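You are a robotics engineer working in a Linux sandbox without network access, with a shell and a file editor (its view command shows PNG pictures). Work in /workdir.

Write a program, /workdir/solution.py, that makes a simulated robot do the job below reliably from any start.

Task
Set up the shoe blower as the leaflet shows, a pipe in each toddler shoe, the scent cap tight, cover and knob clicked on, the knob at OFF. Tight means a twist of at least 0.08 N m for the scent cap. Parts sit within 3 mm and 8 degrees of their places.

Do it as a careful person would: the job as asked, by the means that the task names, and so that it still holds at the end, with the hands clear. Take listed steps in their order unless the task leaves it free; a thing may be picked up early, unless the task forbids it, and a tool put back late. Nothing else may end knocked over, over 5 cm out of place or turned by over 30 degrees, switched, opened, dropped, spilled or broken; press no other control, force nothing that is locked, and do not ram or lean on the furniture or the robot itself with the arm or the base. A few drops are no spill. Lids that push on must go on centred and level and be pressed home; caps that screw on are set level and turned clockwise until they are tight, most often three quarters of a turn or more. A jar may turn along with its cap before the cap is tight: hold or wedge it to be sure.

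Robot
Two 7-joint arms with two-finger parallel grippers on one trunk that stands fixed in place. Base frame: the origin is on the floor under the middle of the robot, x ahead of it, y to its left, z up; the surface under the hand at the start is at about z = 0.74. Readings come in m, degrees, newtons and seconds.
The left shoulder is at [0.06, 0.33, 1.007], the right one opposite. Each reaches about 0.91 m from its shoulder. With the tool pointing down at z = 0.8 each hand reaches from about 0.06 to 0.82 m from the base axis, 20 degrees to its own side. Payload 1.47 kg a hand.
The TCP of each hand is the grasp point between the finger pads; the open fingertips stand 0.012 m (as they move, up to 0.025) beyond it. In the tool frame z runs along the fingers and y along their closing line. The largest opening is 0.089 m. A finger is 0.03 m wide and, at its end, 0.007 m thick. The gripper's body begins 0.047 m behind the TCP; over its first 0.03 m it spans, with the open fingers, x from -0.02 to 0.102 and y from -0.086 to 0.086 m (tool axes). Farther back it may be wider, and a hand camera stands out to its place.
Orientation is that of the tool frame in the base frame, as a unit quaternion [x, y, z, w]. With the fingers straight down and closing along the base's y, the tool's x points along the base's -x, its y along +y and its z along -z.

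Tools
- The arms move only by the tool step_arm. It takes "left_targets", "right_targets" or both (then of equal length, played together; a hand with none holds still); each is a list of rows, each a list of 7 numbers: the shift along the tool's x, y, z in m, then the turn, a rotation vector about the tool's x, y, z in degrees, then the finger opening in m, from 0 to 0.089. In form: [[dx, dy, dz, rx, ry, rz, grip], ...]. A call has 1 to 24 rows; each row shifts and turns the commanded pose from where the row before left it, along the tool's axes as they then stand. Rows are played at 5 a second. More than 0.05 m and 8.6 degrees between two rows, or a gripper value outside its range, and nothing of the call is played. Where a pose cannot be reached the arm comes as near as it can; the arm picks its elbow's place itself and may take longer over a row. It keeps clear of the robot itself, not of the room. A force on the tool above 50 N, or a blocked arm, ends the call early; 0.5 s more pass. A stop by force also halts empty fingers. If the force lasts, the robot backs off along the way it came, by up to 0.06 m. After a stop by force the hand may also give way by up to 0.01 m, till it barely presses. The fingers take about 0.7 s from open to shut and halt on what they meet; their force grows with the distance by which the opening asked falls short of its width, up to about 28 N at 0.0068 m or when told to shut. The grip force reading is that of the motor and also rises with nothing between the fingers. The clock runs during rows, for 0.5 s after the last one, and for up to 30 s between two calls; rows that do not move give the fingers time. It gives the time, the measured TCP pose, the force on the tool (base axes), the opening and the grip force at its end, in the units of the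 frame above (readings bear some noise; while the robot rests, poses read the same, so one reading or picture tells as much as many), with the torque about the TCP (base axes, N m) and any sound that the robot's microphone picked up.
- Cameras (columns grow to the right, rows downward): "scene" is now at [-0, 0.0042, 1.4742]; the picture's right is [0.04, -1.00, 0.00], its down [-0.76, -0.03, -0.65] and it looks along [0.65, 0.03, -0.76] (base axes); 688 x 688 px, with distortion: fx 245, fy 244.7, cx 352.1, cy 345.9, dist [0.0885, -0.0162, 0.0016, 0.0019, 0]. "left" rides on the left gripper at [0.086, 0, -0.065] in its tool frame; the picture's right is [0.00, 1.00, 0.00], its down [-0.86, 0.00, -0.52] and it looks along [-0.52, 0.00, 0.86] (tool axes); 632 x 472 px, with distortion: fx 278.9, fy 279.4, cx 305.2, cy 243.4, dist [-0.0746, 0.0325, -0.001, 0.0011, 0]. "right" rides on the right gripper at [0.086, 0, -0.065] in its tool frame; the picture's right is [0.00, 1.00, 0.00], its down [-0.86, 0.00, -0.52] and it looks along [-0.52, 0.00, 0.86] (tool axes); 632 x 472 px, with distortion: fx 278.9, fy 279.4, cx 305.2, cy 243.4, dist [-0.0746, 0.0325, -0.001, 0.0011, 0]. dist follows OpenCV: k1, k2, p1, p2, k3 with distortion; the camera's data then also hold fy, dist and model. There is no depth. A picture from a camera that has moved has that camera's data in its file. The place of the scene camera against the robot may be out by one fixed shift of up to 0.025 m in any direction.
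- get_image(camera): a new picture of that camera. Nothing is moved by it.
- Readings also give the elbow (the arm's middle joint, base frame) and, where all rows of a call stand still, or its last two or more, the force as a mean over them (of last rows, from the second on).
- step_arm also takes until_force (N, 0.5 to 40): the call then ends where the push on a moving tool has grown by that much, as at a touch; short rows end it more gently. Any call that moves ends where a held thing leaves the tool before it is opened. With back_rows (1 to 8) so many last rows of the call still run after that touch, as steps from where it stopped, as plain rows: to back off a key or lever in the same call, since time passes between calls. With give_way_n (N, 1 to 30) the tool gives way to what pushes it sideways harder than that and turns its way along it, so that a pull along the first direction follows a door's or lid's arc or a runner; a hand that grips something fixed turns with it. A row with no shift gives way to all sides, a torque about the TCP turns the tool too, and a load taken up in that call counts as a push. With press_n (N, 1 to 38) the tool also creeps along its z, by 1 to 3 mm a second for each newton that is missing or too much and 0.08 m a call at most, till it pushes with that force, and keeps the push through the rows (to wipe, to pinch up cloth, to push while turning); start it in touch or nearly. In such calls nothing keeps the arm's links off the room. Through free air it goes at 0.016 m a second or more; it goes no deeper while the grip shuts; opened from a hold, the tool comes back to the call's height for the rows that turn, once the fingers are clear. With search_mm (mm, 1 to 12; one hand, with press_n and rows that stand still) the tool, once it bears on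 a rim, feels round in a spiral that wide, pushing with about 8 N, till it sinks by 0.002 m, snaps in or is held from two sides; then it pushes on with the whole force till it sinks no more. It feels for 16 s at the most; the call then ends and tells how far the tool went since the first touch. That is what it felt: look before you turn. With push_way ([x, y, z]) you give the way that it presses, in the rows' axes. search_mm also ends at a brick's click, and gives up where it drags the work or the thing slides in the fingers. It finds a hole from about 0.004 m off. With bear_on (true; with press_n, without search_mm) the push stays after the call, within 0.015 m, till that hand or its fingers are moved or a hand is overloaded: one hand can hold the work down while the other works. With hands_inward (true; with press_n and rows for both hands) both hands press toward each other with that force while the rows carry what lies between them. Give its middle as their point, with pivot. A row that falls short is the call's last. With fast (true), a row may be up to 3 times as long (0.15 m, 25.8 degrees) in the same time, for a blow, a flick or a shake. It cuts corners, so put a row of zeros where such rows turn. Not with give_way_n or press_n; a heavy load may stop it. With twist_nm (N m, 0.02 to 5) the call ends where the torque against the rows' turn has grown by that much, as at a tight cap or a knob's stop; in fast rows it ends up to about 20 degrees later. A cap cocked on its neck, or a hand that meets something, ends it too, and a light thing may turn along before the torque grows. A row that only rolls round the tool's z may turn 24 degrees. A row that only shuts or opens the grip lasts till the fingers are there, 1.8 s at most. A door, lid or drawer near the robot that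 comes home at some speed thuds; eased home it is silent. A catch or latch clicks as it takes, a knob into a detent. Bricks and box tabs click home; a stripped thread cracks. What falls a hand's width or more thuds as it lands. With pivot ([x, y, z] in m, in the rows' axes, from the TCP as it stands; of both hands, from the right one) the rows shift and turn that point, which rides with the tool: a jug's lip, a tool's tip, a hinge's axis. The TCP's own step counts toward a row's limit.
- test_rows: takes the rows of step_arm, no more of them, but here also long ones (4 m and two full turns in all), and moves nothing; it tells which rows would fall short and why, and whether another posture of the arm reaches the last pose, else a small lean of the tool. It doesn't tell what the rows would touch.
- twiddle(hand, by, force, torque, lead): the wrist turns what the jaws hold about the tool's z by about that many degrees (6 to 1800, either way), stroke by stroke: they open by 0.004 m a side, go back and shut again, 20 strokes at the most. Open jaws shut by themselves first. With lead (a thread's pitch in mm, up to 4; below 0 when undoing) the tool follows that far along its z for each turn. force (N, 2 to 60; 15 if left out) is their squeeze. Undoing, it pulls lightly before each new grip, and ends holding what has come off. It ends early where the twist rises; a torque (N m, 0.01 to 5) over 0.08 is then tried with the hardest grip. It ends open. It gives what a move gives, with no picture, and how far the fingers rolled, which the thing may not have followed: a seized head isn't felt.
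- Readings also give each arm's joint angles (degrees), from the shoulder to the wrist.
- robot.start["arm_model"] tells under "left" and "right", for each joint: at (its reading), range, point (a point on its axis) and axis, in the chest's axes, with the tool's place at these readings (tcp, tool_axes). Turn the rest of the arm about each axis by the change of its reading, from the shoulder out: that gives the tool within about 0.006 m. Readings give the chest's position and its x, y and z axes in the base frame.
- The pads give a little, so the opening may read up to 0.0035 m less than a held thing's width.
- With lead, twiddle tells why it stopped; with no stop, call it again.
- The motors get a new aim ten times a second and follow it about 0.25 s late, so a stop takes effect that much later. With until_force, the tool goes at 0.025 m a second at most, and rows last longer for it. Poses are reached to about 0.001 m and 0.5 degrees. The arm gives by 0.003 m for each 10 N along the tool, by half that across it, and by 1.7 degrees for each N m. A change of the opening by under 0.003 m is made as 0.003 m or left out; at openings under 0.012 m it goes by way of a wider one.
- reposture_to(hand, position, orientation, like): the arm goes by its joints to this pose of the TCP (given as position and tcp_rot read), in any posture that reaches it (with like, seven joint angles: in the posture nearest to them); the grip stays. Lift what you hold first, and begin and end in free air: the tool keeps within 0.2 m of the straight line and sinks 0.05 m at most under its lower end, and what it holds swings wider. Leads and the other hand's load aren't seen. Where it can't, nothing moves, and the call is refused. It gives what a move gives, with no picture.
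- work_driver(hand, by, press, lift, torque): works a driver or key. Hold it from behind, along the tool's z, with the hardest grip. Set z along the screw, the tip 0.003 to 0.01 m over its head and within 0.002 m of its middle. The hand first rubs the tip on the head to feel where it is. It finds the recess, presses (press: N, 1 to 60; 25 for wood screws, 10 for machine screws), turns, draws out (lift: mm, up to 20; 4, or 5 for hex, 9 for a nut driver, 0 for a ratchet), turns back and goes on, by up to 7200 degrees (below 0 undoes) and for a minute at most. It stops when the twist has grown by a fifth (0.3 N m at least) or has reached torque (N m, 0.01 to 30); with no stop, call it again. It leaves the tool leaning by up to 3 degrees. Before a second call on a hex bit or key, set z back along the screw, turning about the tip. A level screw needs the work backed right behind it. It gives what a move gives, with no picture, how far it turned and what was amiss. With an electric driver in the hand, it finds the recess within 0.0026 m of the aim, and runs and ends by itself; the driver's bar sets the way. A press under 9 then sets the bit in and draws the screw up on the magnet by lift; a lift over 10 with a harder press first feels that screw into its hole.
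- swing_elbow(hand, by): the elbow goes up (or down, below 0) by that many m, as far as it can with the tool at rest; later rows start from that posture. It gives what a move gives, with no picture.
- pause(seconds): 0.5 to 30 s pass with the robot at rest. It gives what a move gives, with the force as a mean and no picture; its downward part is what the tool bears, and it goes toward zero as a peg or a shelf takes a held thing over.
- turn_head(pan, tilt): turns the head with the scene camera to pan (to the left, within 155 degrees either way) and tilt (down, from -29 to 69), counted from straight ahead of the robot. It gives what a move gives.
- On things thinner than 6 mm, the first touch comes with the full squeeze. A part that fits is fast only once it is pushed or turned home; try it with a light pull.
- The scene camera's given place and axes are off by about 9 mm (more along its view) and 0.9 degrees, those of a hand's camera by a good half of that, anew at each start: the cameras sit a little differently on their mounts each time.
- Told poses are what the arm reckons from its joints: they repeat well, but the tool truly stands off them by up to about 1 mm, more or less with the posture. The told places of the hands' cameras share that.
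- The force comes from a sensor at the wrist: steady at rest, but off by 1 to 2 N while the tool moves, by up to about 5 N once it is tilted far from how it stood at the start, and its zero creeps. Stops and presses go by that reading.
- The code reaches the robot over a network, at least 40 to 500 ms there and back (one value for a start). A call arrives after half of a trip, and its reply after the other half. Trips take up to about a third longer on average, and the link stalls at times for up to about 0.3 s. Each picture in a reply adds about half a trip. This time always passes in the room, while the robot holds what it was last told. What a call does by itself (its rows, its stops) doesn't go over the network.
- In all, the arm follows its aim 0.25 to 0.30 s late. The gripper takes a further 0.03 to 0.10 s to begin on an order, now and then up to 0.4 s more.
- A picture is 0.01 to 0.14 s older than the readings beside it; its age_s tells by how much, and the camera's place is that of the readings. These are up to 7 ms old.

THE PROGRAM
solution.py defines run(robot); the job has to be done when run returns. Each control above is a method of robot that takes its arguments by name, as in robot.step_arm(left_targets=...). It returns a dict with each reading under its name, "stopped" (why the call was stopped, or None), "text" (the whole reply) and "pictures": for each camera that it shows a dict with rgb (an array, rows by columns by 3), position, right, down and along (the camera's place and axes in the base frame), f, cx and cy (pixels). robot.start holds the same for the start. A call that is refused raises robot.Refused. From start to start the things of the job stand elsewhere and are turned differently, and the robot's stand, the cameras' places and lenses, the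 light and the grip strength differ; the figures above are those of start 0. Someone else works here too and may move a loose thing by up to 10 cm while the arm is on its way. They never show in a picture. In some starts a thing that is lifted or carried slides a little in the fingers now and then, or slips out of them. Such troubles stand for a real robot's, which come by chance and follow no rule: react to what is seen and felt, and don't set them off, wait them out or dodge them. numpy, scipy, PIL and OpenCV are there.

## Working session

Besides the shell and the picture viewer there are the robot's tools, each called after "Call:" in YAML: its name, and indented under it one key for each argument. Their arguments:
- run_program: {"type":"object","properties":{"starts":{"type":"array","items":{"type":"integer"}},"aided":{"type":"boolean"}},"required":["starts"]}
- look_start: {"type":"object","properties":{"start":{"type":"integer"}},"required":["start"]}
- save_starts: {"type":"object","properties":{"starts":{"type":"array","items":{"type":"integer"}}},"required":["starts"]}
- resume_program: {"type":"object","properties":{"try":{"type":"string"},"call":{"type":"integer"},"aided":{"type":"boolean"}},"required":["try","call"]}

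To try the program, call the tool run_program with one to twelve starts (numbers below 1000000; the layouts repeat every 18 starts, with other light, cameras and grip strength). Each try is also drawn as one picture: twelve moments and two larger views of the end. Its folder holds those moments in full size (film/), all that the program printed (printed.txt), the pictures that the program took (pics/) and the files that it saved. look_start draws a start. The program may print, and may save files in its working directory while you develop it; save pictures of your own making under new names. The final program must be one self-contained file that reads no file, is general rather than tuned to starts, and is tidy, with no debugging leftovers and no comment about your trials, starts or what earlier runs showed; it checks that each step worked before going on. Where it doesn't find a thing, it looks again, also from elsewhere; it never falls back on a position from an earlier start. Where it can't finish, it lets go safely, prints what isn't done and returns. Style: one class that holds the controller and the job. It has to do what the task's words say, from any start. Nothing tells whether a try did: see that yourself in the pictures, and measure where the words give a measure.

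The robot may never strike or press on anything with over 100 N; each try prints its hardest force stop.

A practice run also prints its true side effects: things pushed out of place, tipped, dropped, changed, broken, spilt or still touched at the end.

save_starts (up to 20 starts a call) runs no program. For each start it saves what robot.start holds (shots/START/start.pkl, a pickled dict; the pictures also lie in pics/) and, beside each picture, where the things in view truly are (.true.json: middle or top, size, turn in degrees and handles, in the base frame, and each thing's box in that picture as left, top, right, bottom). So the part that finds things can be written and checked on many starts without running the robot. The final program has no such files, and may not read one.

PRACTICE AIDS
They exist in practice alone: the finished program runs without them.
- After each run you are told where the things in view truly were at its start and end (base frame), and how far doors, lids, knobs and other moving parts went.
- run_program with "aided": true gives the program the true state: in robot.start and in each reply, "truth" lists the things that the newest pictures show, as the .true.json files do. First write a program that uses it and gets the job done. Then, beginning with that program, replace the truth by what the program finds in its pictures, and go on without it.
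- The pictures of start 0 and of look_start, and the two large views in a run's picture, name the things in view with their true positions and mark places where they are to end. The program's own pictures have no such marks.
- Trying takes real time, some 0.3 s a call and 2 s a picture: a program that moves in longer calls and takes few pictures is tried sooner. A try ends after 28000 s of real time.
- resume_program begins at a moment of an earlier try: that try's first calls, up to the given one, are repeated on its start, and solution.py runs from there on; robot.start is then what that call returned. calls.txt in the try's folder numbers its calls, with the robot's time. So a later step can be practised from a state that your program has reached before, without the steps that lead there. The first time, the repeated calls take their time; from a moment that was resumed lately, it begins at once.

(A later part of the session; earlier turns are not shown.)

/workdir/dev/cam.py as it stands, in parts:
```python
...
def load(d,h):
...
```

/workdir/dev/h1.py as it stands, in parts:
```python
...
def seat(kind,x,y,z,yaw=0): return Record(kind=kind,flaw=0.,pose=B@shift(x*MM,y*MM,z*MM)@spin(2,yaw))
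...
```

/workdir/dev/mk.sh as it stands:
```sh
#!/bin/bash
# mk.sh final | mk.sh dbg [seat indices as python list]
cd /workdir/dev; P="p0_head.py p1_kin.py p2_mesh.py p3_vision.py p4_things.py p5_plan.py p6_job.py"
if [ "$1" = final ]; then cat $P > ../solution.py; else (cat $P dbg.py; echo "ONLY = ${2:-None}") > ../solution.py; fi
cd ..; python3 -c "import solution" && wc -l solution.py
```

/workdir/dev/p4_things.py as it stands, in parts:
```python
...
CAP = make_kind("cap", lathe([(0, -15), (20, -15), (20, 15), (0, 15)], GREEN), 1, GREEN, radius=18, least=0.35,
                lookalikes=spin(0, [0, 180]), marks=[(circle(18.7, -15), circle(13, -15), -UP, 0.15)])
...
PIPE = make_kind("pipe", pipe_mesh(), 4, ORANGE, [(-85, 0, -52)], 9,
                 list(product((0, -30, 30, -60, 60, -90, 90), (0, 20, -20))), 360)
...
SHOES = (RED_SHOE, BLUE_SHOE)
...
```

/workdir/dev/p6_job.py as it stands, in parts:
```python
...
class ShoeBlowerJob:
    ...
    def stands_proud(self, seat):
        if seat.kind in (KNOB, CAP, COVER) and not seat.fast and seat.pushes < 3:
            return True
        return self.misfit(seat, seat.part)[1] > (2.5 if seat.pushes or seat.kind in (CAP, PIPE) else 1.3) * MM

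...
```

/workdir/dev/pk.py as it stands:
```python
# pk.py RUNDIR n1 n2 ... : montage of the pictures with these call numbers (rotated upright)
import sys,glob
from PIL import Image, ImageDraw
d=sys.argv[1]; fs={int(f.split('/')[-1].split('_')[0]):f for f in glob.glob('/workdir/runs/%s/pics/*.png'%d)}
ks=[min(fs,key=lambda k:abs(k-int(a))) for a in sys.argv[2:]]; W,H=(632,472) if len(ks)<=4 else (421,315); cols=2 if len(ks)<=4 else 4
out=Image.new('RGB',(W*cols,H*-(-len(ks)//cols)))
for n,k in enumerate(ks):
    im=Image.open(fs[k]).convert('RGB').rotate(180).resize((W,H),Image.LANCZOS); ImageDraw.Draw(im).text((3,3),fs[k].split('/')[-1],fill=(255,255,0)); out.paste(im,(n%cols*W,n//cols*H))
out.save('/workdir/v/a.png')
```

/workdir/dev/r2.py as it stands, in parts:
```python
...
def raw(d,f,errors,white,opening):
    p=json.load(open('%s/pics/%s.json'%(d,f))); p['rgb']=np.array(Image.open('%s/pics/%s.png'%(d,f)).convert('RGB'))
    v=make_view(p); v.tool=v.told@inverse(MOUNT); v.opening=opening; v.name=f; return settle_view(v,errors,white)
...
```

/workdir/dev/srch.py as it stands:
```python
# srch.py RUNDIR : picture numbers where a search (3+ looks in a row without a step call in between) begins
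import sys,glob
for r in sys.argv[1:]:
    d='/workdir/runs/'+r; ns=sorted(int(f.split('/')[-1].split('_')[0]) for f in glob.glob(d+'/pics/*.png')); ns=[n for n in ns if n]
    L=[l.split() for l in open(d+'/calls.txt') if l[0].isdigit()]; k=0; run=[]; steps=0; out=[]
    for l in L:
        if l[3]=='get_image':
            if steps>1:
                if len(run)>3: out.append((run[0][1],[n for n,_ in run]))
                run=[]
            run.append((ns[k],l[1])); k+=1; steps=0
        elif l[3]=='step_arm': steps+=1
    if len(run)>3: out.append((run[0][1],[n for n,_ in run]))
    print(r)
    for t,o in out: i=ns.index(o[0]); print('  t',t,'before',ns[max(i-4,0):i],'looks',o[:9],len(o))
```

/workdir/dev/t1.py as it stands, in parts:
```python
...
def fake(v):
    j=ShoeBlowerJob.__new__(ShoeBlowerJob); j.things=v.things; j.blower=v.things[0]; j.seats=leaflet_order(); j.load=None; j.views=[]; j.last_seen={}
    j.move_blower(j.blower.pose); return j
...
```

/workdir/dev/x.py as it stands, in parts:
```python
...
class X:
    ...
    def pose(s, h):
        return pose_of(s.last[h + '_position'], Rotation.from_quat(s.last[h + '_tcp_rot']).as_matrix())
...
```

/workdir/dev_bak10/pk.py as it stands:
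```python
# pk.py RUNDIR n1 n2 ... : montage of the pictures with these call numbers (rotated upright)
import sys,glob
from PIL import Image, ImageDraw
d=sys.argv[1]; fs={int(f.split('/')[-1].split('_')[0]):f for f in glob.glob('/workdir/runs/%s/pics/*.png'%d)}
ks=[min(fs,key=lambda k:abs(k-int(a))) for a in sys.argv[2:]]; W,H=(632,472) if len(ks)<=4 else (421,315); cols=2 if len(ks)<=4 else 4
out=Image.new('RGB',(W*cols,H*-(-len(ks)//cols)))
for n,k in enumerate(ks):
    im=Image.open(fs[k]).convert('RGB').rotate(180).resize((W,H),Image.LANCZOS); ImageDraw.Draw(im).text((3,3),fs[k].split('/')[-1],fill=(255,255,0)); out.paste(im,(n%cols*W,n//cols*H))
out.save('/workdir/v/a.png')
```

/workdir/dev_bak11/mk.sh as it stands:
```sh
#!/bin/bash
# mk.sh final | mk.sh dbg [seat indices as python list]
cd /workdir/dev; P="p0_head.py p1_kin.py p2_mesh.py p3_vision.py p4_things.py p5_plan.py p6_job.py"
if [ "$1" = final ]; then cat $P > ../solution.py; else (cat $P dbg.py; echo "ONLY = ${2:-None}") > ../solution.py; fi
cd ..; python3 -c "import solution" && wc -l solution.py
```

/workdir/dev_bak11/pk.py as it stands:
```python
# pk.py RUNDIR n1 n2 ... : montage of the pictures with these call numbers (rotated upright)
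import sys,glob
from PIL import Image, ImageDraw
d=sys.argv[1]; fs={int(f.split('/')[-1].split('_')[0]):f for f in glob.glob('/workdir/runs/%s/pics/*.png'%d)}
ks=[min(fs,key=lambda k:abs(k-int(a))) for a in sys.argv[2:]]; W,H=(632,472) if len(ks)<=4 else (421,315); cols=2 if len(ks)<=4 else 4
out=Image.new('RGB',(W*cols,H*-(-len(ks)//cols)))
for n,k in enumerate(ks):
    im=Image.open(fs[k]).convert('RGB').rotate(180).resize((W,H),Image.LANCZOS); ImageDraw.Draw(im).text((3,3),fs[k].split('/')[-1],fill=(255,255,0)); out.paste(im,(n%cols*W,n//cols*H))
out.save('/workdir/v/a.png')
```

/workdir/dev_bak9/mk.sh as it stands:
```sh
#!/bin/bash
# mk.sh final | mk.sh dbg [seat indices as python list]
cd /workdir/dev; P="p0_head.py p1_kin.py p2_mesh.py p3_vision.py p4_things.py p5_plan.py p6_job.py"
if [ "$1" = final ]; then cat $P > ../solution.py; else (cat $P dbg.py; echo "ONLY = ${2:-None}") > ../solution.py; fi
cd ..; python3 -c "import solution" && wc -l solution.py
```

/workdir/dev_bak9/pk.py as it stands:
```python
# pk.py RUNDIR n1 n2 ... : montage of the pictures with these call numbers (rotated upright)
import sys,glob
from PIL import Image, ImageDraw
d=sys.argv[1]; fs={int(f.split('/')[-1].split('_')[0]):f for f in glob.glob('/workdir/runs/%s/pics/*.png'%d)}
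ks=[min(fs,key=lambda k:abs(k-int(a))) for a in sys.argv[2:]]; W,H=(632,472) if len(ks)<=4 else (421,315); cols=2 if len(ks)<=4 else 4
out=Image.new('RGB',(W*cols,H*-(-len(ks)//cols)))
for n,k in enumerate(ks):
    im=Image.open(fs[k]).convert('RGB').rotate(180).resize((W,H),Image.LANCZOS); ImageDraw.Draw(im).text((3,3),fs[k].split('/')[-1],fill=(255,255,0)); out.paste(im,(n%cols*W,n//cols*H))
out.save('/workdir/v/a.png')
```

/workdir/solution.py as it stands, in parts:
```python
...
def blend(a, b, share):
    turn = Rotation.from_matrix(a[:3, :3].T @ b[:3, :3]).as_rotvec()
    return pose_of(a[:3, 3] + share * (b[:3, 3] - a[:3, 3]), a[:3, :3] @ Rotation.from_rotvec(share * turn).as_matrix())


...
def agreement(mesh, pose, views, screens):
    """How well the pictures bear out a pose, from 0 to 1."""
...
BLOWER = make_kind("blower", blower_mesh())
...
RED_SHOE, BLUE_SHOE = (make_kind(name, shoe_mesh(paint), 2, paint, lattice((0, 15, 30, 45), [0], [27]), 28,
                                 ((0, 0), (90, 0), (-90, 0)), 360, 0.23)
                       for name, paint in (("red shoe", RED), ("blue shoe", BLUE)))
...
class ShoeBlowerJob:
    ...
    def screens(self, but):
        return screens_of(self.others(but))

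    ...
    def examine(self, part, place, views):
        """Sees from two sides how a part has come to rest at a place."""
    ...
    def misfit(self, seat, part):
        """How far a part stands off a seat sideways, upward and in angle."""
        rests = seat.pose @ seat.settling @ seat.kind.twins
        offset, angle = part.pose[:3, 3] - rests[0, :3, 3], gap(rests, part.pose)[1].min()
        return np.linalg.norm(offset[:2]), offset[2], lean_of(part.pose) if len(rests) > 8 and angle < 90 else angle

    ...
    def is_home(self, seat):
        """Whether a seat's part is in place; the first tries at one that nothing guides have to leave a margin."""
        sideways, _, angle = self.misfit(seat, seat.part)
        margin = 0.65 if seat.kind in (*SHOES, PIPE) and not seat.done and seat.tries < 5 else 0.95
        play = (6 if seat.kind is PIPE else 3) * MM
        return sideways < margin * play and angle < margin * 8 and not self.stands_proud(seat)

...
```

View /workdir/v/a.png

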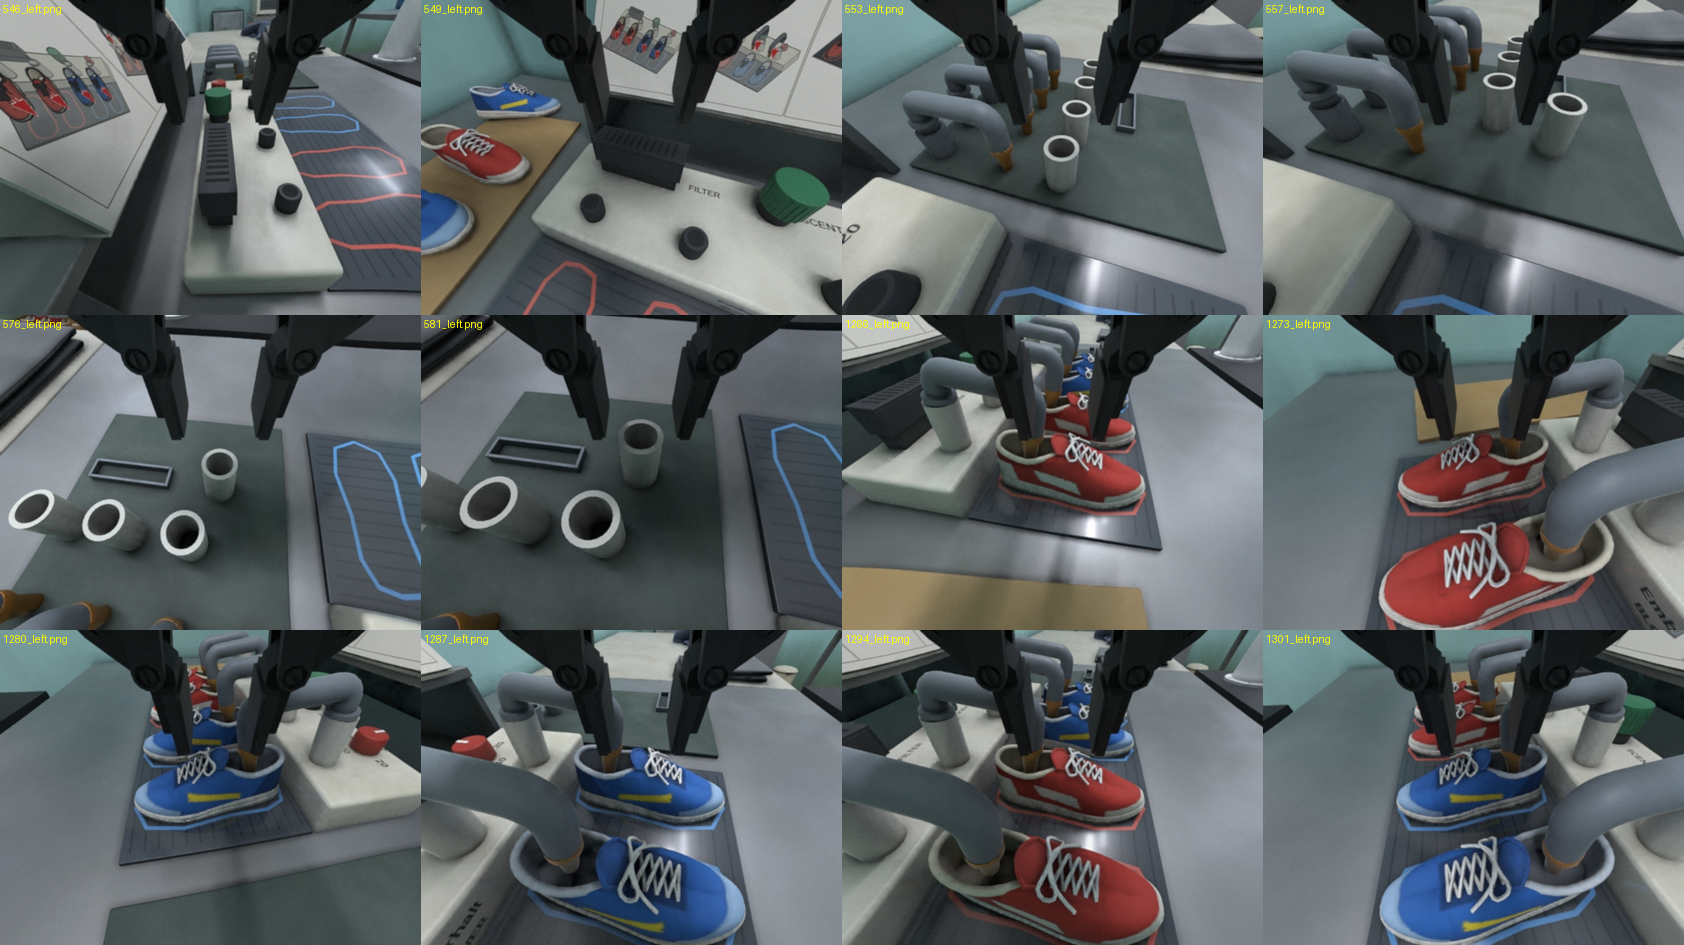

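```bash
cd /workdir && python3 dev/pk.py 036_start147 1306 1320 1342 1354 1372 1392 1408 1429 1446 1459 1467 1524 1532 1553 1570 1579
```

```text
(no output)
```

View /workdir/v/a.png

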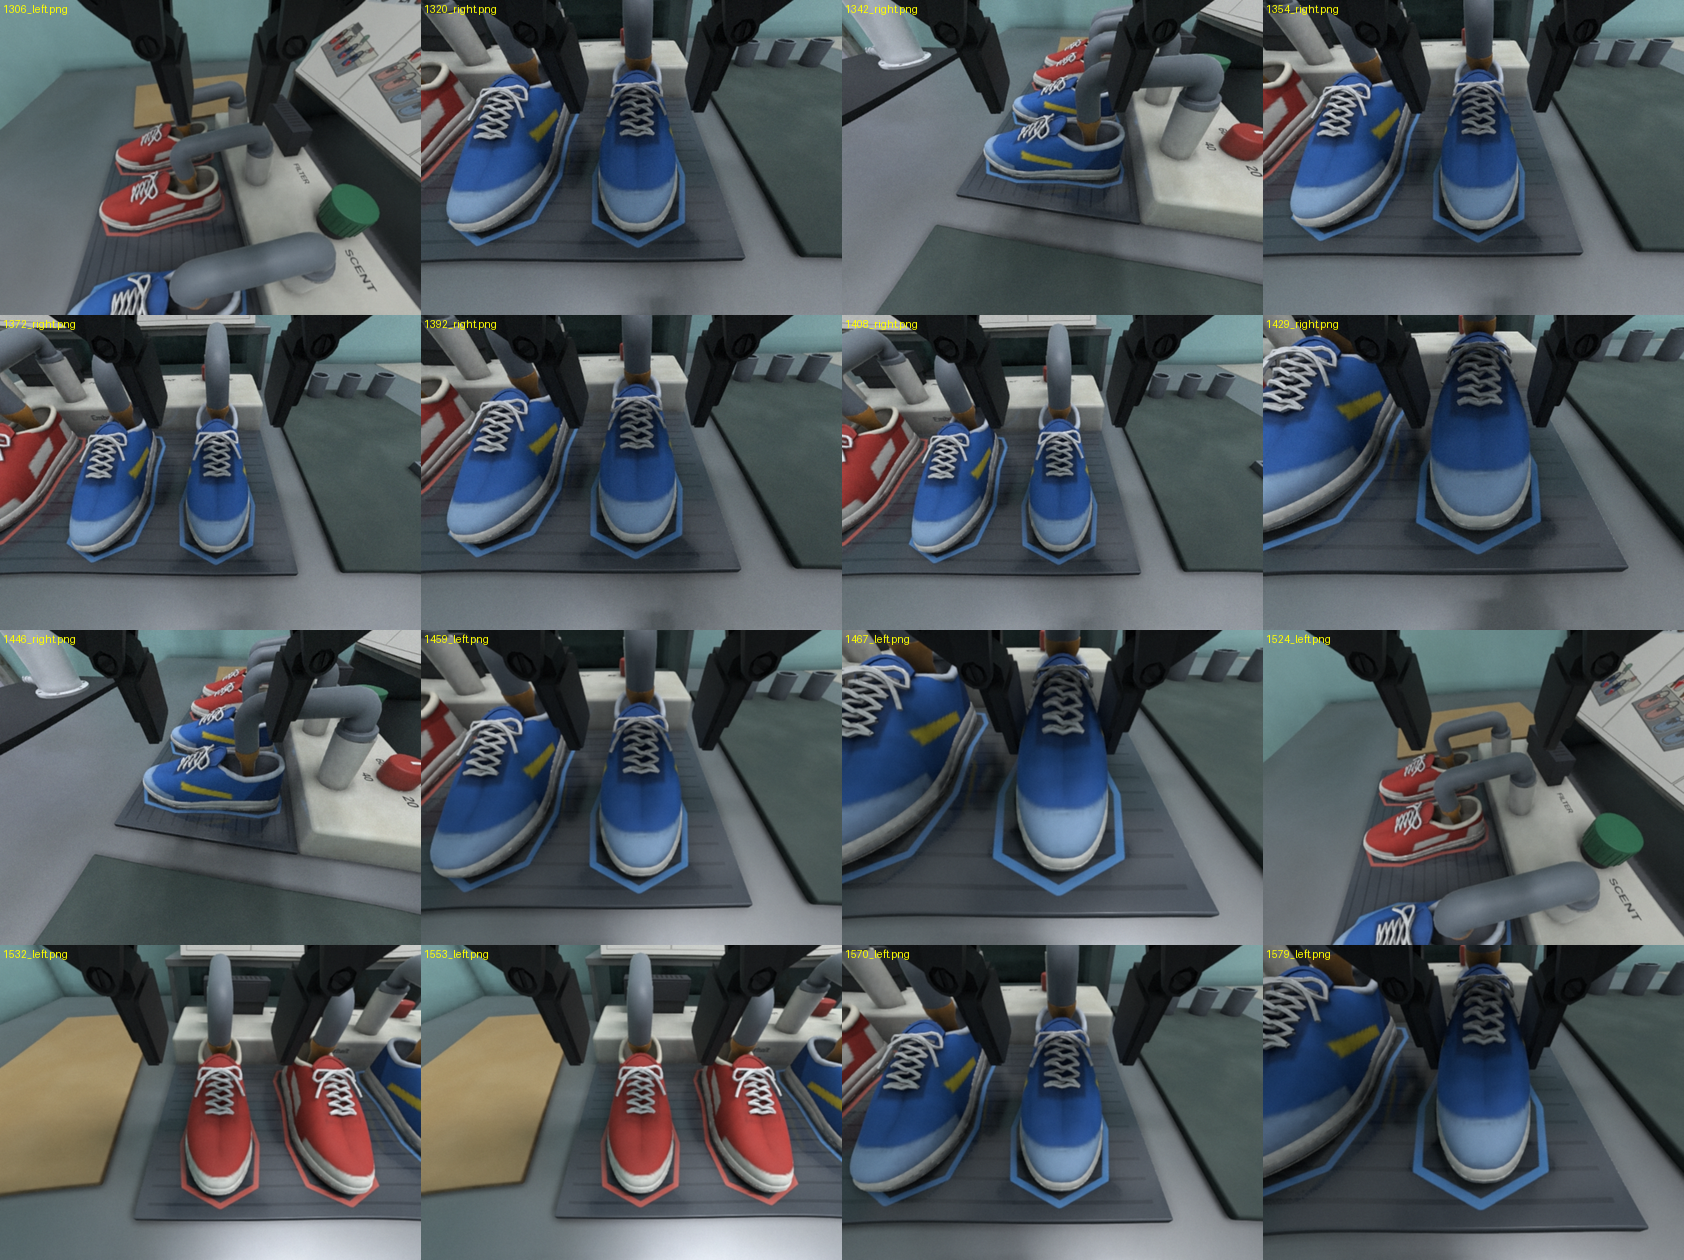

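```bash
cd /workdir && cat > dev/s5.py <<'E'
exec(open('/workdir/dev/r2.py').read().split("if __name__=='__main__':\n    d=")[0])
R={(d[-3:],h):(d,e,w,p) for d,h,e,w,p,fs in pickle.load(open('/workdir/dev/cal.pkl','rb'))}
def full_job(st):
    v=Record(things=[Record(kind=BLOWER,pose=blend(R[st,'left'][3],R[st,'right'][3],.5))]); j=fake(v)
    for s in j.seats:
        s.part=Record(kind=s.kind,pose=s.pose@s.settling); s.done=True; s.fast=True; j.things.append(s.part)
    return j
def view(st,n,op=.05):
    f=glob.glob(R[st,'left'][0]+'/pics/%03d_*.png'%n)[0].split('/')[-1][:-4]; d,e,w,p=R[st,f.split('_')[1]]; return raw(d,f,e,w,op)
def exam(st,k,ns,op=.05):
    j=full_job(st); seat=j.seats[k]; b0=j.blower.pose; vs=[view(st,n,op) for n in ns]
    try: j.examine(seat.part,seat,vs); e=''
    except RuntimeError as x: e=str(x); return print(e)
    mf=j.misfit(seat,seat.part)
    print(st,seat.kind.name,k,ns,'%.2f'%agreement(seat.kind.mesh,seat.part.pose,vs,j.screens(seat.part)),V((seat.part.pose-seat.pose)[:3,3]*1e3),'mis %.1f %.1f %.1f'%(mf[0]*1e3,mf[1]*1e3,mf[2]),'B',V((j.blower.pose-b0)[:3,3]*1e3),j.is_home(seat))
if __name__=='__main__':
    j=full_job('147'); print([(i,s.kind.name,round(s.local[1,3],3)) for i,s in enumerate(j.seats)])
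    k=[i for i,s in enumerate(j.seats) if s.kind is BLUE_SHOE and s.local[1,3]<-.1][0]
    for ns in ((1280,1287),(1491,1498),(1606,1613)): exam('147',k,ns,.045)
    for ns in ((1336,1342),(1372,1378),(1408,1414),(1440,1446)): exam('147',k,ns,.08)
    k=[i for i,s in enumerate(j.seats) if s.kind is RED_SHOE and s.local[1,3]>.1][0]
    for ns in ((1266,1273),(1477,1484),(1592,1599)): exam('147',k,ns,.06)
E
python3 dev/s5.py; sed -n 1118,1165p solution.py
```

```text
[(0, 'cartridge', np.float64(-0.02)), (1, 'filter', np.float64(0.125)), (2, 'knob', np.float64(-0.14)), (3, 'cap', np.float64(-0.02)), (4, 'cover', np.float64(0.125)), (5, 'riser', np.float64(0.15)), (6, 'riser', np.float64(0.055)), (7, 'riser', np.float64(-0.055)), (8, 'riser', np.float64(-0.15)), (9, 'red shoe', np.float64(0.15)), (10, 'blue shoe', np.float64(-0.15)), (11, 'red shoe', np.float64(0.055)), (12, 'blue shoe', np.float64(-0.055)), (13, 'pipe', np.float64(0.15)), (14, 'pipe', np.float64(0.055)), (15, 'pipe', np.float64(-0.055)), (16, 'pipe', np.float64(-0.15))]
147 blue shoe 10 (1280, 1287) 0.34 (-0.9 0.7 1.5) mis 1.1 1.5 0.7 B (0.0 0.0 0.0) False
147 blue shoe 10 (1491, 1498) 0.32 (0.4 -2.5 0.0) mis 2.5 0.0 0.6 B (0.0 0.0 0.0) True
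147 blue shoe 10 (1606, 1613) 0.38 (-0.0 1.2 0.0) mis 1.2 0.0 1.1 B (0.0 0.0 0.0) True
147 blue shoe 10 (1336, 1342) 0.26 (-2.4 0.2 2.0) mis 2.4 2.0 1.3 B (0.0 0.0 0.0) False
147 blue shoe 10 (1372, 1378) 0.30 (-0.8 -0.2 1.8) mis 0.8 1.8 1.1 B (0.0 0.0 0.0) False
147 blue shoe 10 (1408, 1414) 0.25 (-0.3 -0.3 2.2) mis 0.4 2.2 1.7 B (0.0 0.0 0.0) False
147 blue shoe 10 (1440, 1446) 0.32 (-0.7 -1.2 1.8) mis 1.4 1.8 0.3 B (0.0 0.0 0.0) False
147 red shoe 9 (1266, 1273) 0.36 (-0.1 0.4 1.5) mis 0.4 1.5 0.7 B (0.0 0.0 0.0) False
147 red shoe 9 (1477, 1484) 0.34 (0.6 1.2 1.7) mis 1.3 1.7 0.9 B (0.0 0.0 0.0) False
147 red shoe 9 (1592, 1599) 0.32 (1.0 -1.5 0.0) mis 1.8 0.0 0.8 B (0.0 0.0 0.0) True


def make_place(pose, depth=0.0):
    """A place to put a part: how deep it goes in, how much of that takes a push, and the kind that belongs there."""
    return Record(pose=pose, depth=depth, snug=0.0, kind=None, flaw=0.0)


def make_seat(kind, at, z, depth=0.0, snug=0.0, turn=0.0, settling=np.eye(4)):
    """A part's place on the blower, and how the part moves after it is put there."""
    local = shift(np.multiply((*at, z), MM)) @ spin(2, turn)
    return Record(pose=None, depth=depth * MM, snug=snug * MM, kind=kind, flaw=0.0, local=local, settling=settling,
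                  part=None, fast=False, pushes=0, tries=0, done=False)


def seated_guesses(seat):
    """Where a part may stand that a seat guides: at any height from home to barely in."""
    poses = [blend(seat.pose @ seat.settling, shift(0, 0, 0.7 * seat.depth) @ seat.pose, share) for share in (0, 0.5, 1)]
    return [(pose, GUIDED, WIDE[2:]) for pose in poses if seat.depth and seat.kind is not PIPE]


def is_toppled(thing):
    return thing.kind in SHOES and tilt_of(thing.pose) > 50


def is_slide(seat, carry):
    """Whether a carry is a small correction at a seat, for which the part needn't be lifted."""
    offset, angle = (carry.end - carry.start)[:3, 3], gap(carry.start, carry.end)[1]
    return (carry.place.kind and np.all(np.abs(offset) < (0.012, 0.012, 4 * MM))
            and (seat.fast or angle < 14 and not seat.snug))


def leaflet_order():
    droop = shift(-8 * MM, 0, 1.7 * MM) @ spin(1, -9)
    return [make_seat(CARTRIDGE, NECK, 66.3, 25, 19),
            make_seat(FILTER, SLOT, 67.4, 27, 19),
            make_seat(KNOB, SHAFT, 55.4, 10.5, 2),
            make_seat(CAP, NECK, 82, 3.7, settling=shift(0, 0, -6 * MM)),
            make_seat(COVER, SLOT, 79.5, 7, 3),
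            *[make_seat(RISER, (0, y), 70, 19.7) for y in SPIGOTS],
            *[make_seat(RED_SHOE if y > 0 else BLUE_SHOE, (SHOE_X, y), 6, turn=180)
              for y in sorted(SPIGOTS, key=abs, reverse=True)],
            *[make_seat(PIPE, (0, y), 120, 16.5, settling=droop) for y in SPIGOTS]]


class ShoeBlowerJob:
    """Moves the arms, keeps track of the things and sets the blower up. A step that goes wrong raises RuntimeError."""

    def __init__(self, robot):
```

```bash
cd /workdir && python3 - <<'E'
def rep(p,old,new):
    s=open(p).read(); assert s.count(old)==1,(p,old); open(p,'w').write(s.replace(old,new))
rep('dev/p6_job.py','(2.5 if seat.pushes or seat.kind in (CAP, PIPE) else 1.3)','(2.5 if seat.pushes or seat.kind in (CAP, PIPE, *SHOES) else 1.3)')
E
python3 dev/pk.py 036_start146 554 557 565 1104 1109 1122 1128 1135 1138 1141 1144 1151; cp v/a.png v/b.png; ls runs/036_start148/pics/*.png | xargs -n1 basename | sed 's/.png//;s/_left/l/;s/_right/r/' | sort -n | awk '$1+0>520 && $1+0<900' | tr '\n' ' '
```

```text
529l 532l 541r 547r 553r 564r 567r 582r 585r 589r 592r 595r 606r 612r 628r 631r 637l 641l 646l 658l 664l 671l 676l 682l 687l 694l 710l 715l 724l 728l 736l 742l 747l 758l 764l 772l 777l 782l 788l 794l 806l 815l 821l 828l 834l 838l 844l 848l 859l 863l 870l 874l 886l 891l 896l 
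```

View /workdir/v/b.png

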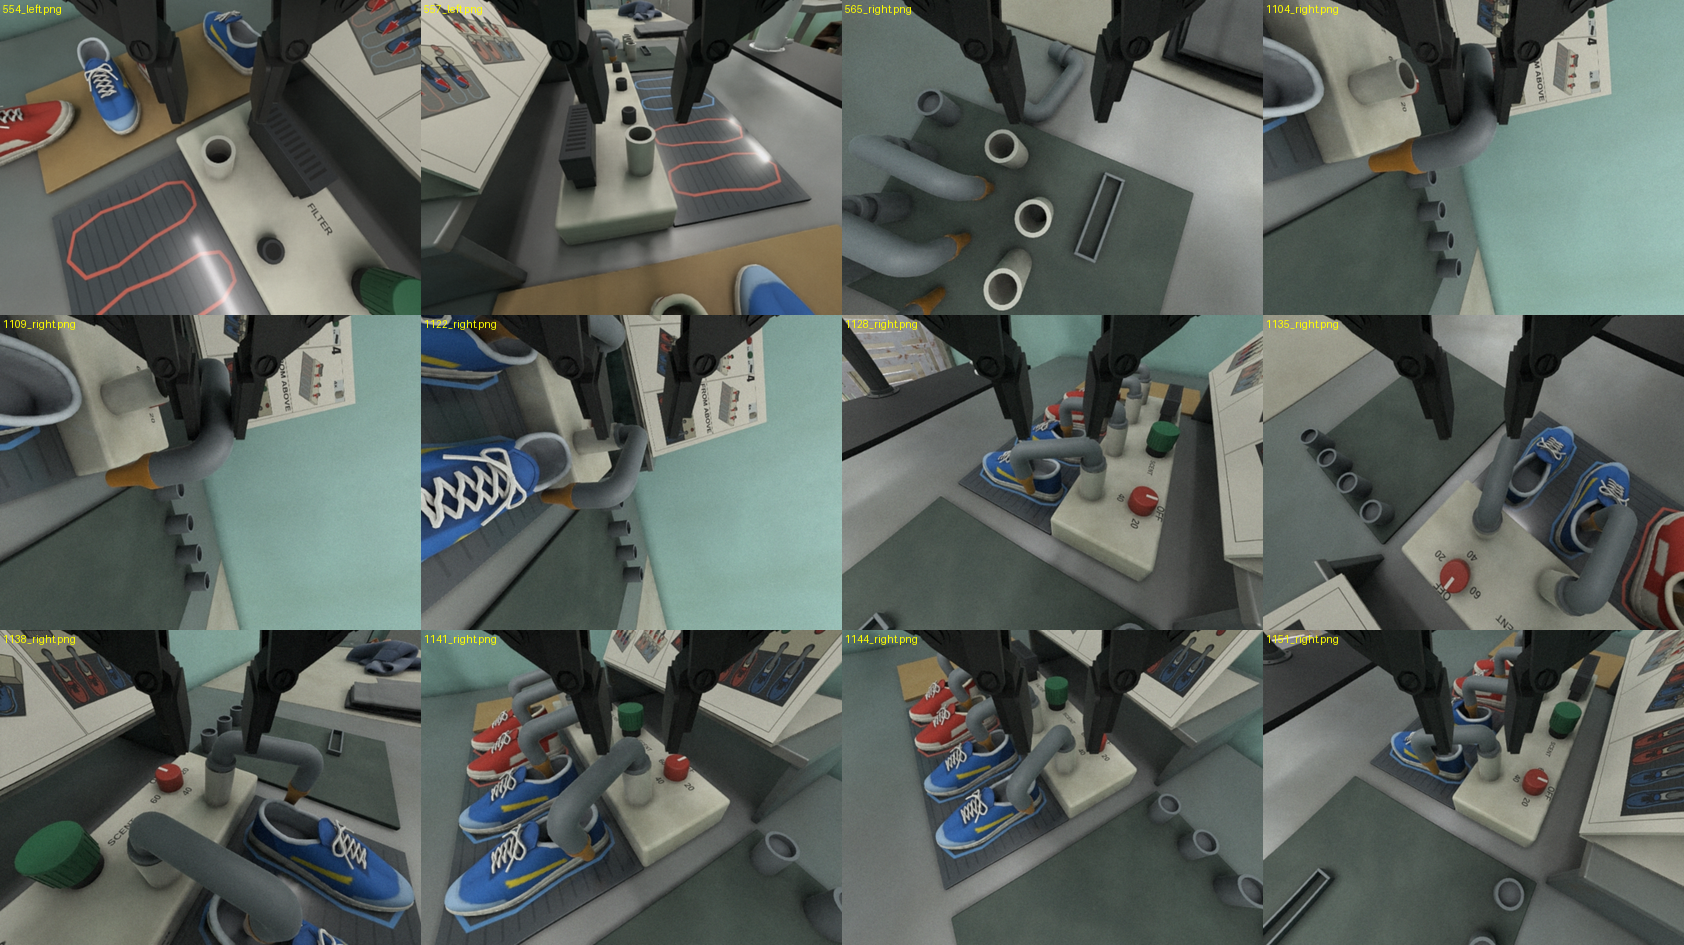

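```bash
cd /workdir && dev/mk.sh final && cp solution.py dev/final5.py && awk 'length>125' solution.py; python3 -c "import solution;print('ok')"; rm -rf dev_bak12; cp -r dev dev_bak12; diff dev/final4.py solution.py
```

```text
2001 solution.py
ok
304c304
<     view.tone = tones(view.rgb / view.white)
---
>     view.tone = tones(view.rgb, view.white)
315,317c315,318
< def tones(colours):
<     """Two measures of hue and one of light."""
<     red, green, blue = np.moveaxis(np.log(colours + 0.06, dtype=np.float32), -1, 0)
---
> def tones(colours, white):
>     """Two measures of hue and one of light; with a camera that overexposes white, clipped colours count as white."""
>     ceiling = 250 / white.max() if white.max() > 235 else np.inf
>     red, green, blue = np.moveaxis(np.log(np.minimum(colours / white, ceiling) + 0.06, dtype=np.float32), -1, 0)
393c394
<     tone = tones(strip / view.white)
---
>     tone = tones(strip, view.white)
839,844c840,850
<     """The colour of the blower's top, which serves as white."""
<     points, colours = apply(pose, lattice((22, 28, 34, 40), range(-195, 196, 10), [DECK]) * MM), []
<     for view in views:
<         pixels, depth = project(view, points)
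<         colours.append(lookup(view.rgb, pixels)[lookup(view.clear, pixels) & (depth > 0.05)])
<     return np.percentile(np.concatenate(colours), 65, axis=0)
---
>     """The colour of the blower's top, which serves as white; if that is overexposed, the shaded front tells it."""
>     def colour_of(xs, zs, normal):
>         points, colours = apply(pose, lattice(xs, range(-195, 196, 10), zs) * MM), []
>         for view in views:
>             pixels, depth = project(view, points)
>             facing = unit(view.pose[:3, 3] - points) @ pose[:3, :3] @ normal > 0.2
>             colours.append(lookup(view.rgb, pixels)[lookup(view.clear, pixels) & (depth > 0.05) & facing])
>         return np.percentile(np.concatenate([*colours, [view.white]]), 65, axis=0)
> 
>     top = colour_of((22, 28, 34, 40), [DECK], UP)
>     return top if top.max() < 248 else colour_of([-28.5], (15, 22, 29, 36), (-1, 0, 0)) * (1.56, 1.54, 1.52)
1882c1888
<         return self.misfit(seat, seat.part)[1] > (2.5 if seat.pushes or seat.kind in (CAP, PIPE) else 1.3) * MM
---
>         return self.misfit(seat, seat.part)[1] > (2.5 if seat.pushes or seat.kind in (CAP, PIPE, *SHOES) else 1.3) * MM
```

Call:
run_program:
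  starts: [149,150,151,152,153,154]

```text
start 149: the program ran to its end; ended at 1270 s after 978 calls; force stops 0; side effects: none; picture: runs/037_start149/film.png
truly, at the start (base frame, m): riser tube middle [0.603, -0.155, 0.773], turned -90.0 degrees; air pipe middle [0.709, -0.155, 0.789], turned -90.0 degrees; riser tube middle [0.603, -0.213, 0.773], turned -90.0 degrees; air pipe middle [0.709, -0.213, 0.789], turned -90.0 degrees; riser tube middle [0.603, -0.271, 0.773], turned -90.0 degrees; air pipe middle [0.709, -0.271, 0.789], turned -90.0 degrees; riser tube middle [0.603, -0.329, 0.773], turned -90.0 degrees; air pipe middle [0.709, -0.329, 0.789], turned -90.0 degrees; air filter middle [0.543, -0.292, 0.77], turned -90.0 degrees; scent cartridge middle [0.54, -0.155, 0.769], turned -90.0 degrees; red toddler shoe middle [0.474, 0.441, 0.778], turned -80.0 degrees; red toddler shoe middle [0.637, 0.544, 0.778], turned 100.0 degrees; blue toddler shoe middle [0.563, 0.458, 0.778], turned -87.0 degrees; blue toddler shoe middle [0.742, 0.477, 0.778], turned -79.0 degrees; filter cover middle [0.285, -0.228, 0.754], turned -150.0 degrees; scent cap middle [0.439, -0.202, 0.76], turned -51.0 degrees
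truly, at the end (base frame, m): riser tube middle [0.661, 0.268, 0.811], turned -134.0 degrees; air pipe middle [0.619, 0.268, 0.825], turned -89.0 degrees; riser tube middle [0.66, 0.173, 0.811], turned -90.0 degrees; air pipe middle [0.619, -0.032, 0.825], turned -90.0 degrees; riser tube middle [0.661, -0.032, 0.811], turned 81.0 degrees; air pipe middle [0.618, 0.064, 0.824], turned -90.0 degrees; riser tube middle [0.661, 0.063, 0.811], turned -119.0 degrees; air pipe middle [0.618, 0.173, 0.824], turned -89.0 degrees; red toddler shoe middle [0.538, 0.173, 0.776], turned -180.0 degrees; red toddler shoe middle [0.539, 0.269, 0.776], turned -180.0 degrees; blue toddler shoe middle [0.539, -0.033, 0.776], turned -180.0 degrees; blue toddler shoe middle [0.539, 0.062, 0.776], turned -179.0 degrees; filter cover middle [0.724, 0.243, 0.819], turned 90.0 degrees; scent cap middle [0.724, 0.098, 0.816], turned -127.0 degrees; timer knob middle [0.724, -0.022, 0.796], turned -89.0 degrees; folded grey shorts middle [0.374, -0.678, 0.764], turned -89.0 degrees
The shoe blower is set up.

start 150: the program ran to its end; ended at 1760 s after 1221 calls; force stops 0; side effects: none; picture: runs/037_start150/film.png
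truly, at the start (base frame, m): riser tube middle [0.603, -0.155, 0.773], turned -90.0 degrees; air pipe middle [0.709, -0.155, 0.789], turned -90.0 degrees; riser tube middle [0.603, -0.213, 0.773], turned -90.0 degrees; air pipe middle [0.709, -0.213, 0.789], turned -90.0 degrees; riser tube middle [0.603, -0.271, 0.773], turned -90.0 degrees; air pipe middle [0.709, -0.271, 0.789], turned -90.0 degrees; riser tube middle [0.603, -0.329, 0.773], turned -90.0 degrees; air pipe middle [0.709, -0.329, 0.789], turned -90.0 degrees; air filter middle [0.511, -0.306, 0.77], turned 97.0 degrees; scent cartridge middle [0.556, -0.159, 0.769], turned -152.0 degrees; red toddler shoe middle [0.445, 0.471, 0.778], turned 122.0 degrees; red toddler shoe middle [0.659, 0.466, 0.778], turned -88.0 degrees; blue toddler shoe middle [0.569, 0.468, 0.778], turned -89.0 degrees; blue toddler shoe middle [0.763, 0.537, 0.778], turned 95.0 degrees; filter cover middle [0.395, -0.276, 0.754], turned 84.0 degrees; scent cap middle [0.48, -0.19, 0.763], turned 90.0 degrees
truly, at the end (base frame, m): riser tube middle [0.661, 0.268, 0.811], turned -129.0 degrees; air pipe middle [0.619, 0.268, 0.825], turned -89.0 degrees; riser tube middle [0.66, 0.173, 0.811], turned -89.0 degrees; air pipe middle [0.619, -0.032, 0.824], turned -89.0 degrees; riser tube middle [0.661, -0.032, 0.811], turned -151.0 degrees; air pipe middle [0.618, 0.064, 0.824], turned -90.0 degrees; riser tube middle [0.661, 0.064, 0.811], turned -119.0 degrees; air pipe middle [0.618, 0.173, 0.824], turned -90.0 degrees; red toddler shoe middle [0.538, 0.173, 0.776], turned 180.0 degrees; red toddler shoe middle [0.539, 0.268, 0.776], turned 180.0 degrees; blue toddler shoe middle [0.539, -0.03, 0.776], turned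 179.0 degrees; blue toddler shoe middle [0.538, 0.065, 0.776], turned 180.0 degrees; filter cover middle [0.724, 0.243, 0.819], turned 90.0 degrees; scent cap middle [0.724, 0.098, 0.816], turned 45.0 degrees; timer knob middle [0.724, -0.022, 0.796], turned -89.0 degrees; folded grey shorts middle [0.374, -0.678, 0.764], turned -89.0 degrees
pipe: it doesn't go in
pipe: it isn't where it was
The shoe blower is set up.

start 151: the program ran to its end; ended at 1862 s after 1291 calls; force stops 0; side effects: none; picture: runs/037_start151/film.png
truly, at the start (base frame, m): riser tube middle [0.593, -0.155, 0.773], turned 127.0 degrees; air pipe middle [0.769, -0.134, 0.771], turned 94.0 degrees; riser tube middle [0.603, -0.213, 0.773], turned -90.0 degrees; air pipe middle [0.709, -0.213, 0.789], turned -90.0 degrees; riser tube middle [0.603, -0.271, 0.773], turned -90.0 degrees; air pipe middle [0.709, -0.271, 0.789], turned -90.0 degrees; riser tube middle [0.584, -0.318, 0.773], turned -166.0 degrees; air pipe middle [0.762, -0.327, 0.771], turned 107.0 degrees; air filter middle [0.543, -0.292, 0.77], turned -90.0 degrees; scent cartridge middle [0.51, -0.105, 0.755], turned -128.0 degrees; red toddler shoe middle [0.464, 0.428, 0.778], turned -85.0 degrees; red toddler shoe middle [0.672, 0.495, 0.778], turned -93.0 degrees; blue toddler shoe middle [0.585, 0.46, 0.778], turned -93.0 degrees; blue toddler shoe middle [0.79, 0.422, 0.778], turned -129.0 degrees; filter cover middle [0.48, -0.292, 0.762], turned -90.0 degrees; scent cap middle [0.441, -0.196, 0.761], turned -58.0 degrees
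truly, at the end (base frame, m): riser tube middle [0.661, 0.268, 0.811], turned 87.0 degrees; air pipe middle [0.619, 0.062, 0.825], turned -88.0 degrees; riser tube middle [0.661, 0.173, 0.811], turned -96.0 degrees; air pipe middle [0.618, 0.172, 0.824], turned -89.0 degrees; riser tube middle [0.661, 0.063, 0.811], turned -107.0 degrees; air pipe middle [0.619, 0.268, 0.824], turned -90.0 degrees; riser tube middle [0.661, -0.032, 0.811], turned -164.0 degrees; air pipe middle [0.619, -0.031, 0.825], turned -91.0 degrees; red toddler shoe middle [0.538, 0.268, 0.776], turned 180.0 degrees; red toddler shoe middle [0.538, 0.173, 0.776], turned 180.0 degrees; blue toddler shoe middle [0.54, -0.031, 0.776], turned 179.0 degrees; blue toddler shoe middle [0.538, 0.062, 0.776], turned -179.0 degrees; filter cover middle [0.724, 0.243, 0.819], turned -90.0 degrees; scent cap middle [0.724, 0.098, 0.816], turned -135.0 degrees; timer knob middle [0.724, -0.022, 0.796], turned -87.0 degrees; folded grey shorts middle [0.374, -0.678, 0.764], turned -89.0 degrees
cover: it slipped out of the fingers
riser: no grasp brings it to its place
riser: it isn't where it was
riser: it slipped out of the fingers
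The shoe blower is set up.

start 152: the program ran to its end; ended at 1514 s after 1141 calls; force stops 0; side effects: none; picture: runs/037_start152/film.png
truly, at the start (base frame, m): riser tube middle [0.653, -0.155, 0.773], turned -90.0 degrees; air pipe middle [0.759, -0.155, 0.789], turned -90.0 degrees; riser tube middle [0.653, -0.213, 0.773], turned -90.0 degrees; air pipe middle [0.759, -0.213, 0.789], turned -90.0 degrees; riser tube middle [0.653, -0.271, 0.773], turned -90.0 degrees; air pipe middle [0.759, -0.271, 0.789], turned -90.0 degrees; riser tube middle [0.653, -0.329, 0.773], turned -90.0 degrees; air pipe middle [0.759, -0.329, 0.789], turned -90.0 degrees; air filter middle [0.593, -0.292, 0.77], turned -90.0 degrees; scent cartridge middle [0.59, -0.155, 0.769], turned -90.0 degrees; red toddler shoe middle [0.554, 0.44, 0.778], turned -84.0 degrees; red toddler shoe middle [0.734, 0.445, 0.778], turned -90.0 degrees; blue toddler shoe middle [0.644, 0.451, 0.778], turned -91.0 degrees; blue toddler shoe middle [0.852, 0.503, 0.778], turned 46.0 degrees; filter cover middle [0.53, -0.292, 0.762], turned -90.0 degrees; scent cap middle [0.531, -0.137, 0.763], turned 156.0 degrees
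truly, at the end (base frame, m): riser tube middle [0.711, 0.269, 0.811], turned -85.0 degrees; air pipe middle [0.669, 0.268, 0.824], turned -89.0 degrees; riser tube middle [0.711, 0.173, 0.811], turned -71.0 degrees; air pipe middle [0.669, -0.032, 0.824], turned -90.0 degrees; riser tube middle [0.711, -0.032, 0.811], turned -97.0 degrees; air pipe middle [0.669, 0.063, 0.824], turned -89.0 degrees; riser tube middle [0.711, 0.064, 0.811], turned -83.0 degrees; air pipe middle [0.669, 0.173, 0.825], turned -90.0 degrees; red toddler shoe middle [0.589, 0.269, 0.776], turned -179.0 degrees; red toddler shoe middle [0.589, 0.175, 0.776], turned 178.0 degrees; blue toddler shoe middle [0.589, -0.031, 0.776], turned 180.0 degrees; blue toddler shoe middle [0.59, 0.063, 0.776], turned 180.0 degrees; filter cover middle [0.774, 0.243, 0.819], turned -90.0 degrees; scent cap middle [0.774, 0.098, 0.816], turned 66.0 degrees; timer knob middle [0.774, -0.022, 0.796], turned -88.0 degrees; folded grey shorts middle [0.424, -0.678, 0.764], turned -89.0 degrees
riser: it isn't where it was
The shoe blower is set up.

start 153: the program ran to its end; ended at 1785 s after 1270 calls; force stops 0; side effects: none; picture: runs/037_start153/film.png
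truly, at the start (base frame, m): riser tube middle [0.603, -0.205, 0.773], turned -90.0 degrees; air pipe middle [0.709, -0.205, 0.789], turned -90.0 degrees; riser tube middle [0.603, -0.263, 0.773], turned -90.0 degrees; air pipe middle [0.709, -0.263, 0.789], turned -90.0 degrees; riser tube middle [0.603, -0.321, 0.773], turned -90.0 degrees; air pipe middle [0.709, -0.321, 0.789], turned -90.0 degrees; riser tube middle [0.603, -0.379, 0.773], turned -90.0 degrees; air pipe middle [0.709, -0.379, 0.789], turned -90.0 degrees; air filter middle [0.543, -0.342, 0.77], turned -90.0 degrees; scent cartridge middle [0.523, -0.153, 0.756], turned 178.0 degrees; red toddler shoe middle [0.495, 0.402, 0.778], turned -86.0 degrees; red toddler shoe middle [0.697, 0.505, 0.778], turned -81.0 degrees; blue toddler shoe middle [0.585, 0.41, 0.778], turned -93.0 degrees; blue toddler shoe middle [0.8, 0.489, 0.778], turned 89.0 degrees; filter cover middle [0.438, -0.361, 0.761], turned -43.0 degrees; scent cap middle [0.44, -0.242, 0.761], turned -89.0 degrees
truly, at the end (base frame, m): riser tube middle [0.661, 0.218, 0.811], turned -133.0 degrees; air pipe middle [0.619, -0.083, 0.825], turned -88.0 degrees; riser tube middle [0.661, 0.124, 0.811], turned -87.0 degrees; air pipe middle [0.619, 0.013, 0.824], turned -89.0 degrees; riser tube middle [0.661, 0.013, 0.811], turned -67.0 degrees; air pipe middle [0.619, 0.123, 0.824], turned -90.0 degrees; riser tube middle [0.661, -0.082, 0.811], turned 12.0 degrees; air pipe middle [0.619, 0.218, 0.825], turned -90.0 degrees; red toddler shoe middle [0.54, 0.123, 0.776], turned -180.0 degrees; red toddler shoe middle [0.537, 0.218, 0.776], turned -178.0 degrees; blue toddler shoe middle [0.538, -0.082, 0.776], turned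 -180.0 degrees; blue toddler shoe middle [0.538, 0.012, 0.776], turned 180.0 degrees; filter cover middle [0.724, 0.193, 0.819], turned -91.0 degrees; scent cap middle [0.724, 0.048, 0.816], turned 164.0 degrees; timer knob middle [0.724, -0.072, 0.796], turned -87.0 degrees; draining board middle [0.63, 0.406, 0.744], turned -90.0 degrees
filter: it slipped out of the fingers
filter: it has moved
knob: it isn't where it was
pipe: it slipped out of the fingers
The shoe blower is set up.

start 154: the program ran to its end; ended at 1602 s after 1066 calls; force stops 0; side effects: none; picture: runs/037_start154/film.png
truly, at the start (base frame, m): riser tube middle [0.603, -0.105, 0.773], turned -90.0 degrees; air pipe middle [0.709, -0.105, 0.789], turned -90.0 degrees; riser tube middle [0.603, -0.163, 0.773], turned -90.0 degrees; air pipe middle [0.709, -0.163, 0.789], turned -90.0 degrees; riser tube middle [0.603, -0.221, 0.773], turned -90.0 degrees; air pipe middle [0.709, -0.221, 0.789], turned -90.0 degrees; riser tube middle [0.603, -0.279, 0.773], turned -90.0 degrees; air pipe middle [0.709, -0.279, 0.789], turned -90.0 degrees; air filter middle [0.543, -0.242, 0.77], turned -90.0 degrees; scent cartridge middle [0.556, -0.055, 0.755], turned -22.0 degrees; red toddler shoe middle [0.495, 0.502, 0.778], turned -86.0 degrees; red toddler shoe middle [0.675, 0.502, 0.778], turned -92.0 degrees; blue toddler shoe middle [0.585, 0.51, 0.778], turned -93.0 degrees; blue toddler shoe middle [0.805, 0.585, 0.778], turned -158.0 degrees; filter cover middle [0.467, -0.261, 0.762], turned 52.0 degrees; scent cap middle [0.48, -0.14, 0.763], turned 90.0 degrees
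truly, at the end (base frame, m): riser tube middle [0.661, 0.318, 0.811], turned -107.0 degrees; air pipe middle [0.619, 0.317, 0.825], turned -89.0 degrees; riser tube middle [0.66, 0.223, 0.811], turned -159.0 degrees; air pipe middle [0.619, 0.019, 0.825], turned -90.0 degrees; riser tube middle [0.661, 0.113, 0.811], turned -78.0 degrees; air pipe middle [0.619, 0.112, 0.825], turned -89.0 degrees; riser tube middle [0.661, 0.018, 0.811], turned -72.0 degrees; air pipe middle [0.618, 0.223, 0.825], turned -90.0 degrees; red toddler shoe middle [0.539, 0.318, 0.776], turned -180.0 degrees; red toddler shoe middle [0.539, 0.224, 0.776], turned -180.0 degrees; blue toddler shoe middle [0.54, 0.018, 0.776], turned -179.0 degrees; blue toddler shoe middle [0.539, 0.112, 0.776], turned 180.0 degrees; filter cover middle [0.724, 0.293, 0.819], turned 90.0 degrees; scent cap middle [0.724, 0.148, 0.816], turned -27.0 degrees; timer knob middle [0.724, 0.028, 0.796], turned -93.0 degrees; folded grey shorts middle [0.374, -0.628, 0.764], turned -89.0 degrees
The shoe blower is set up.
```

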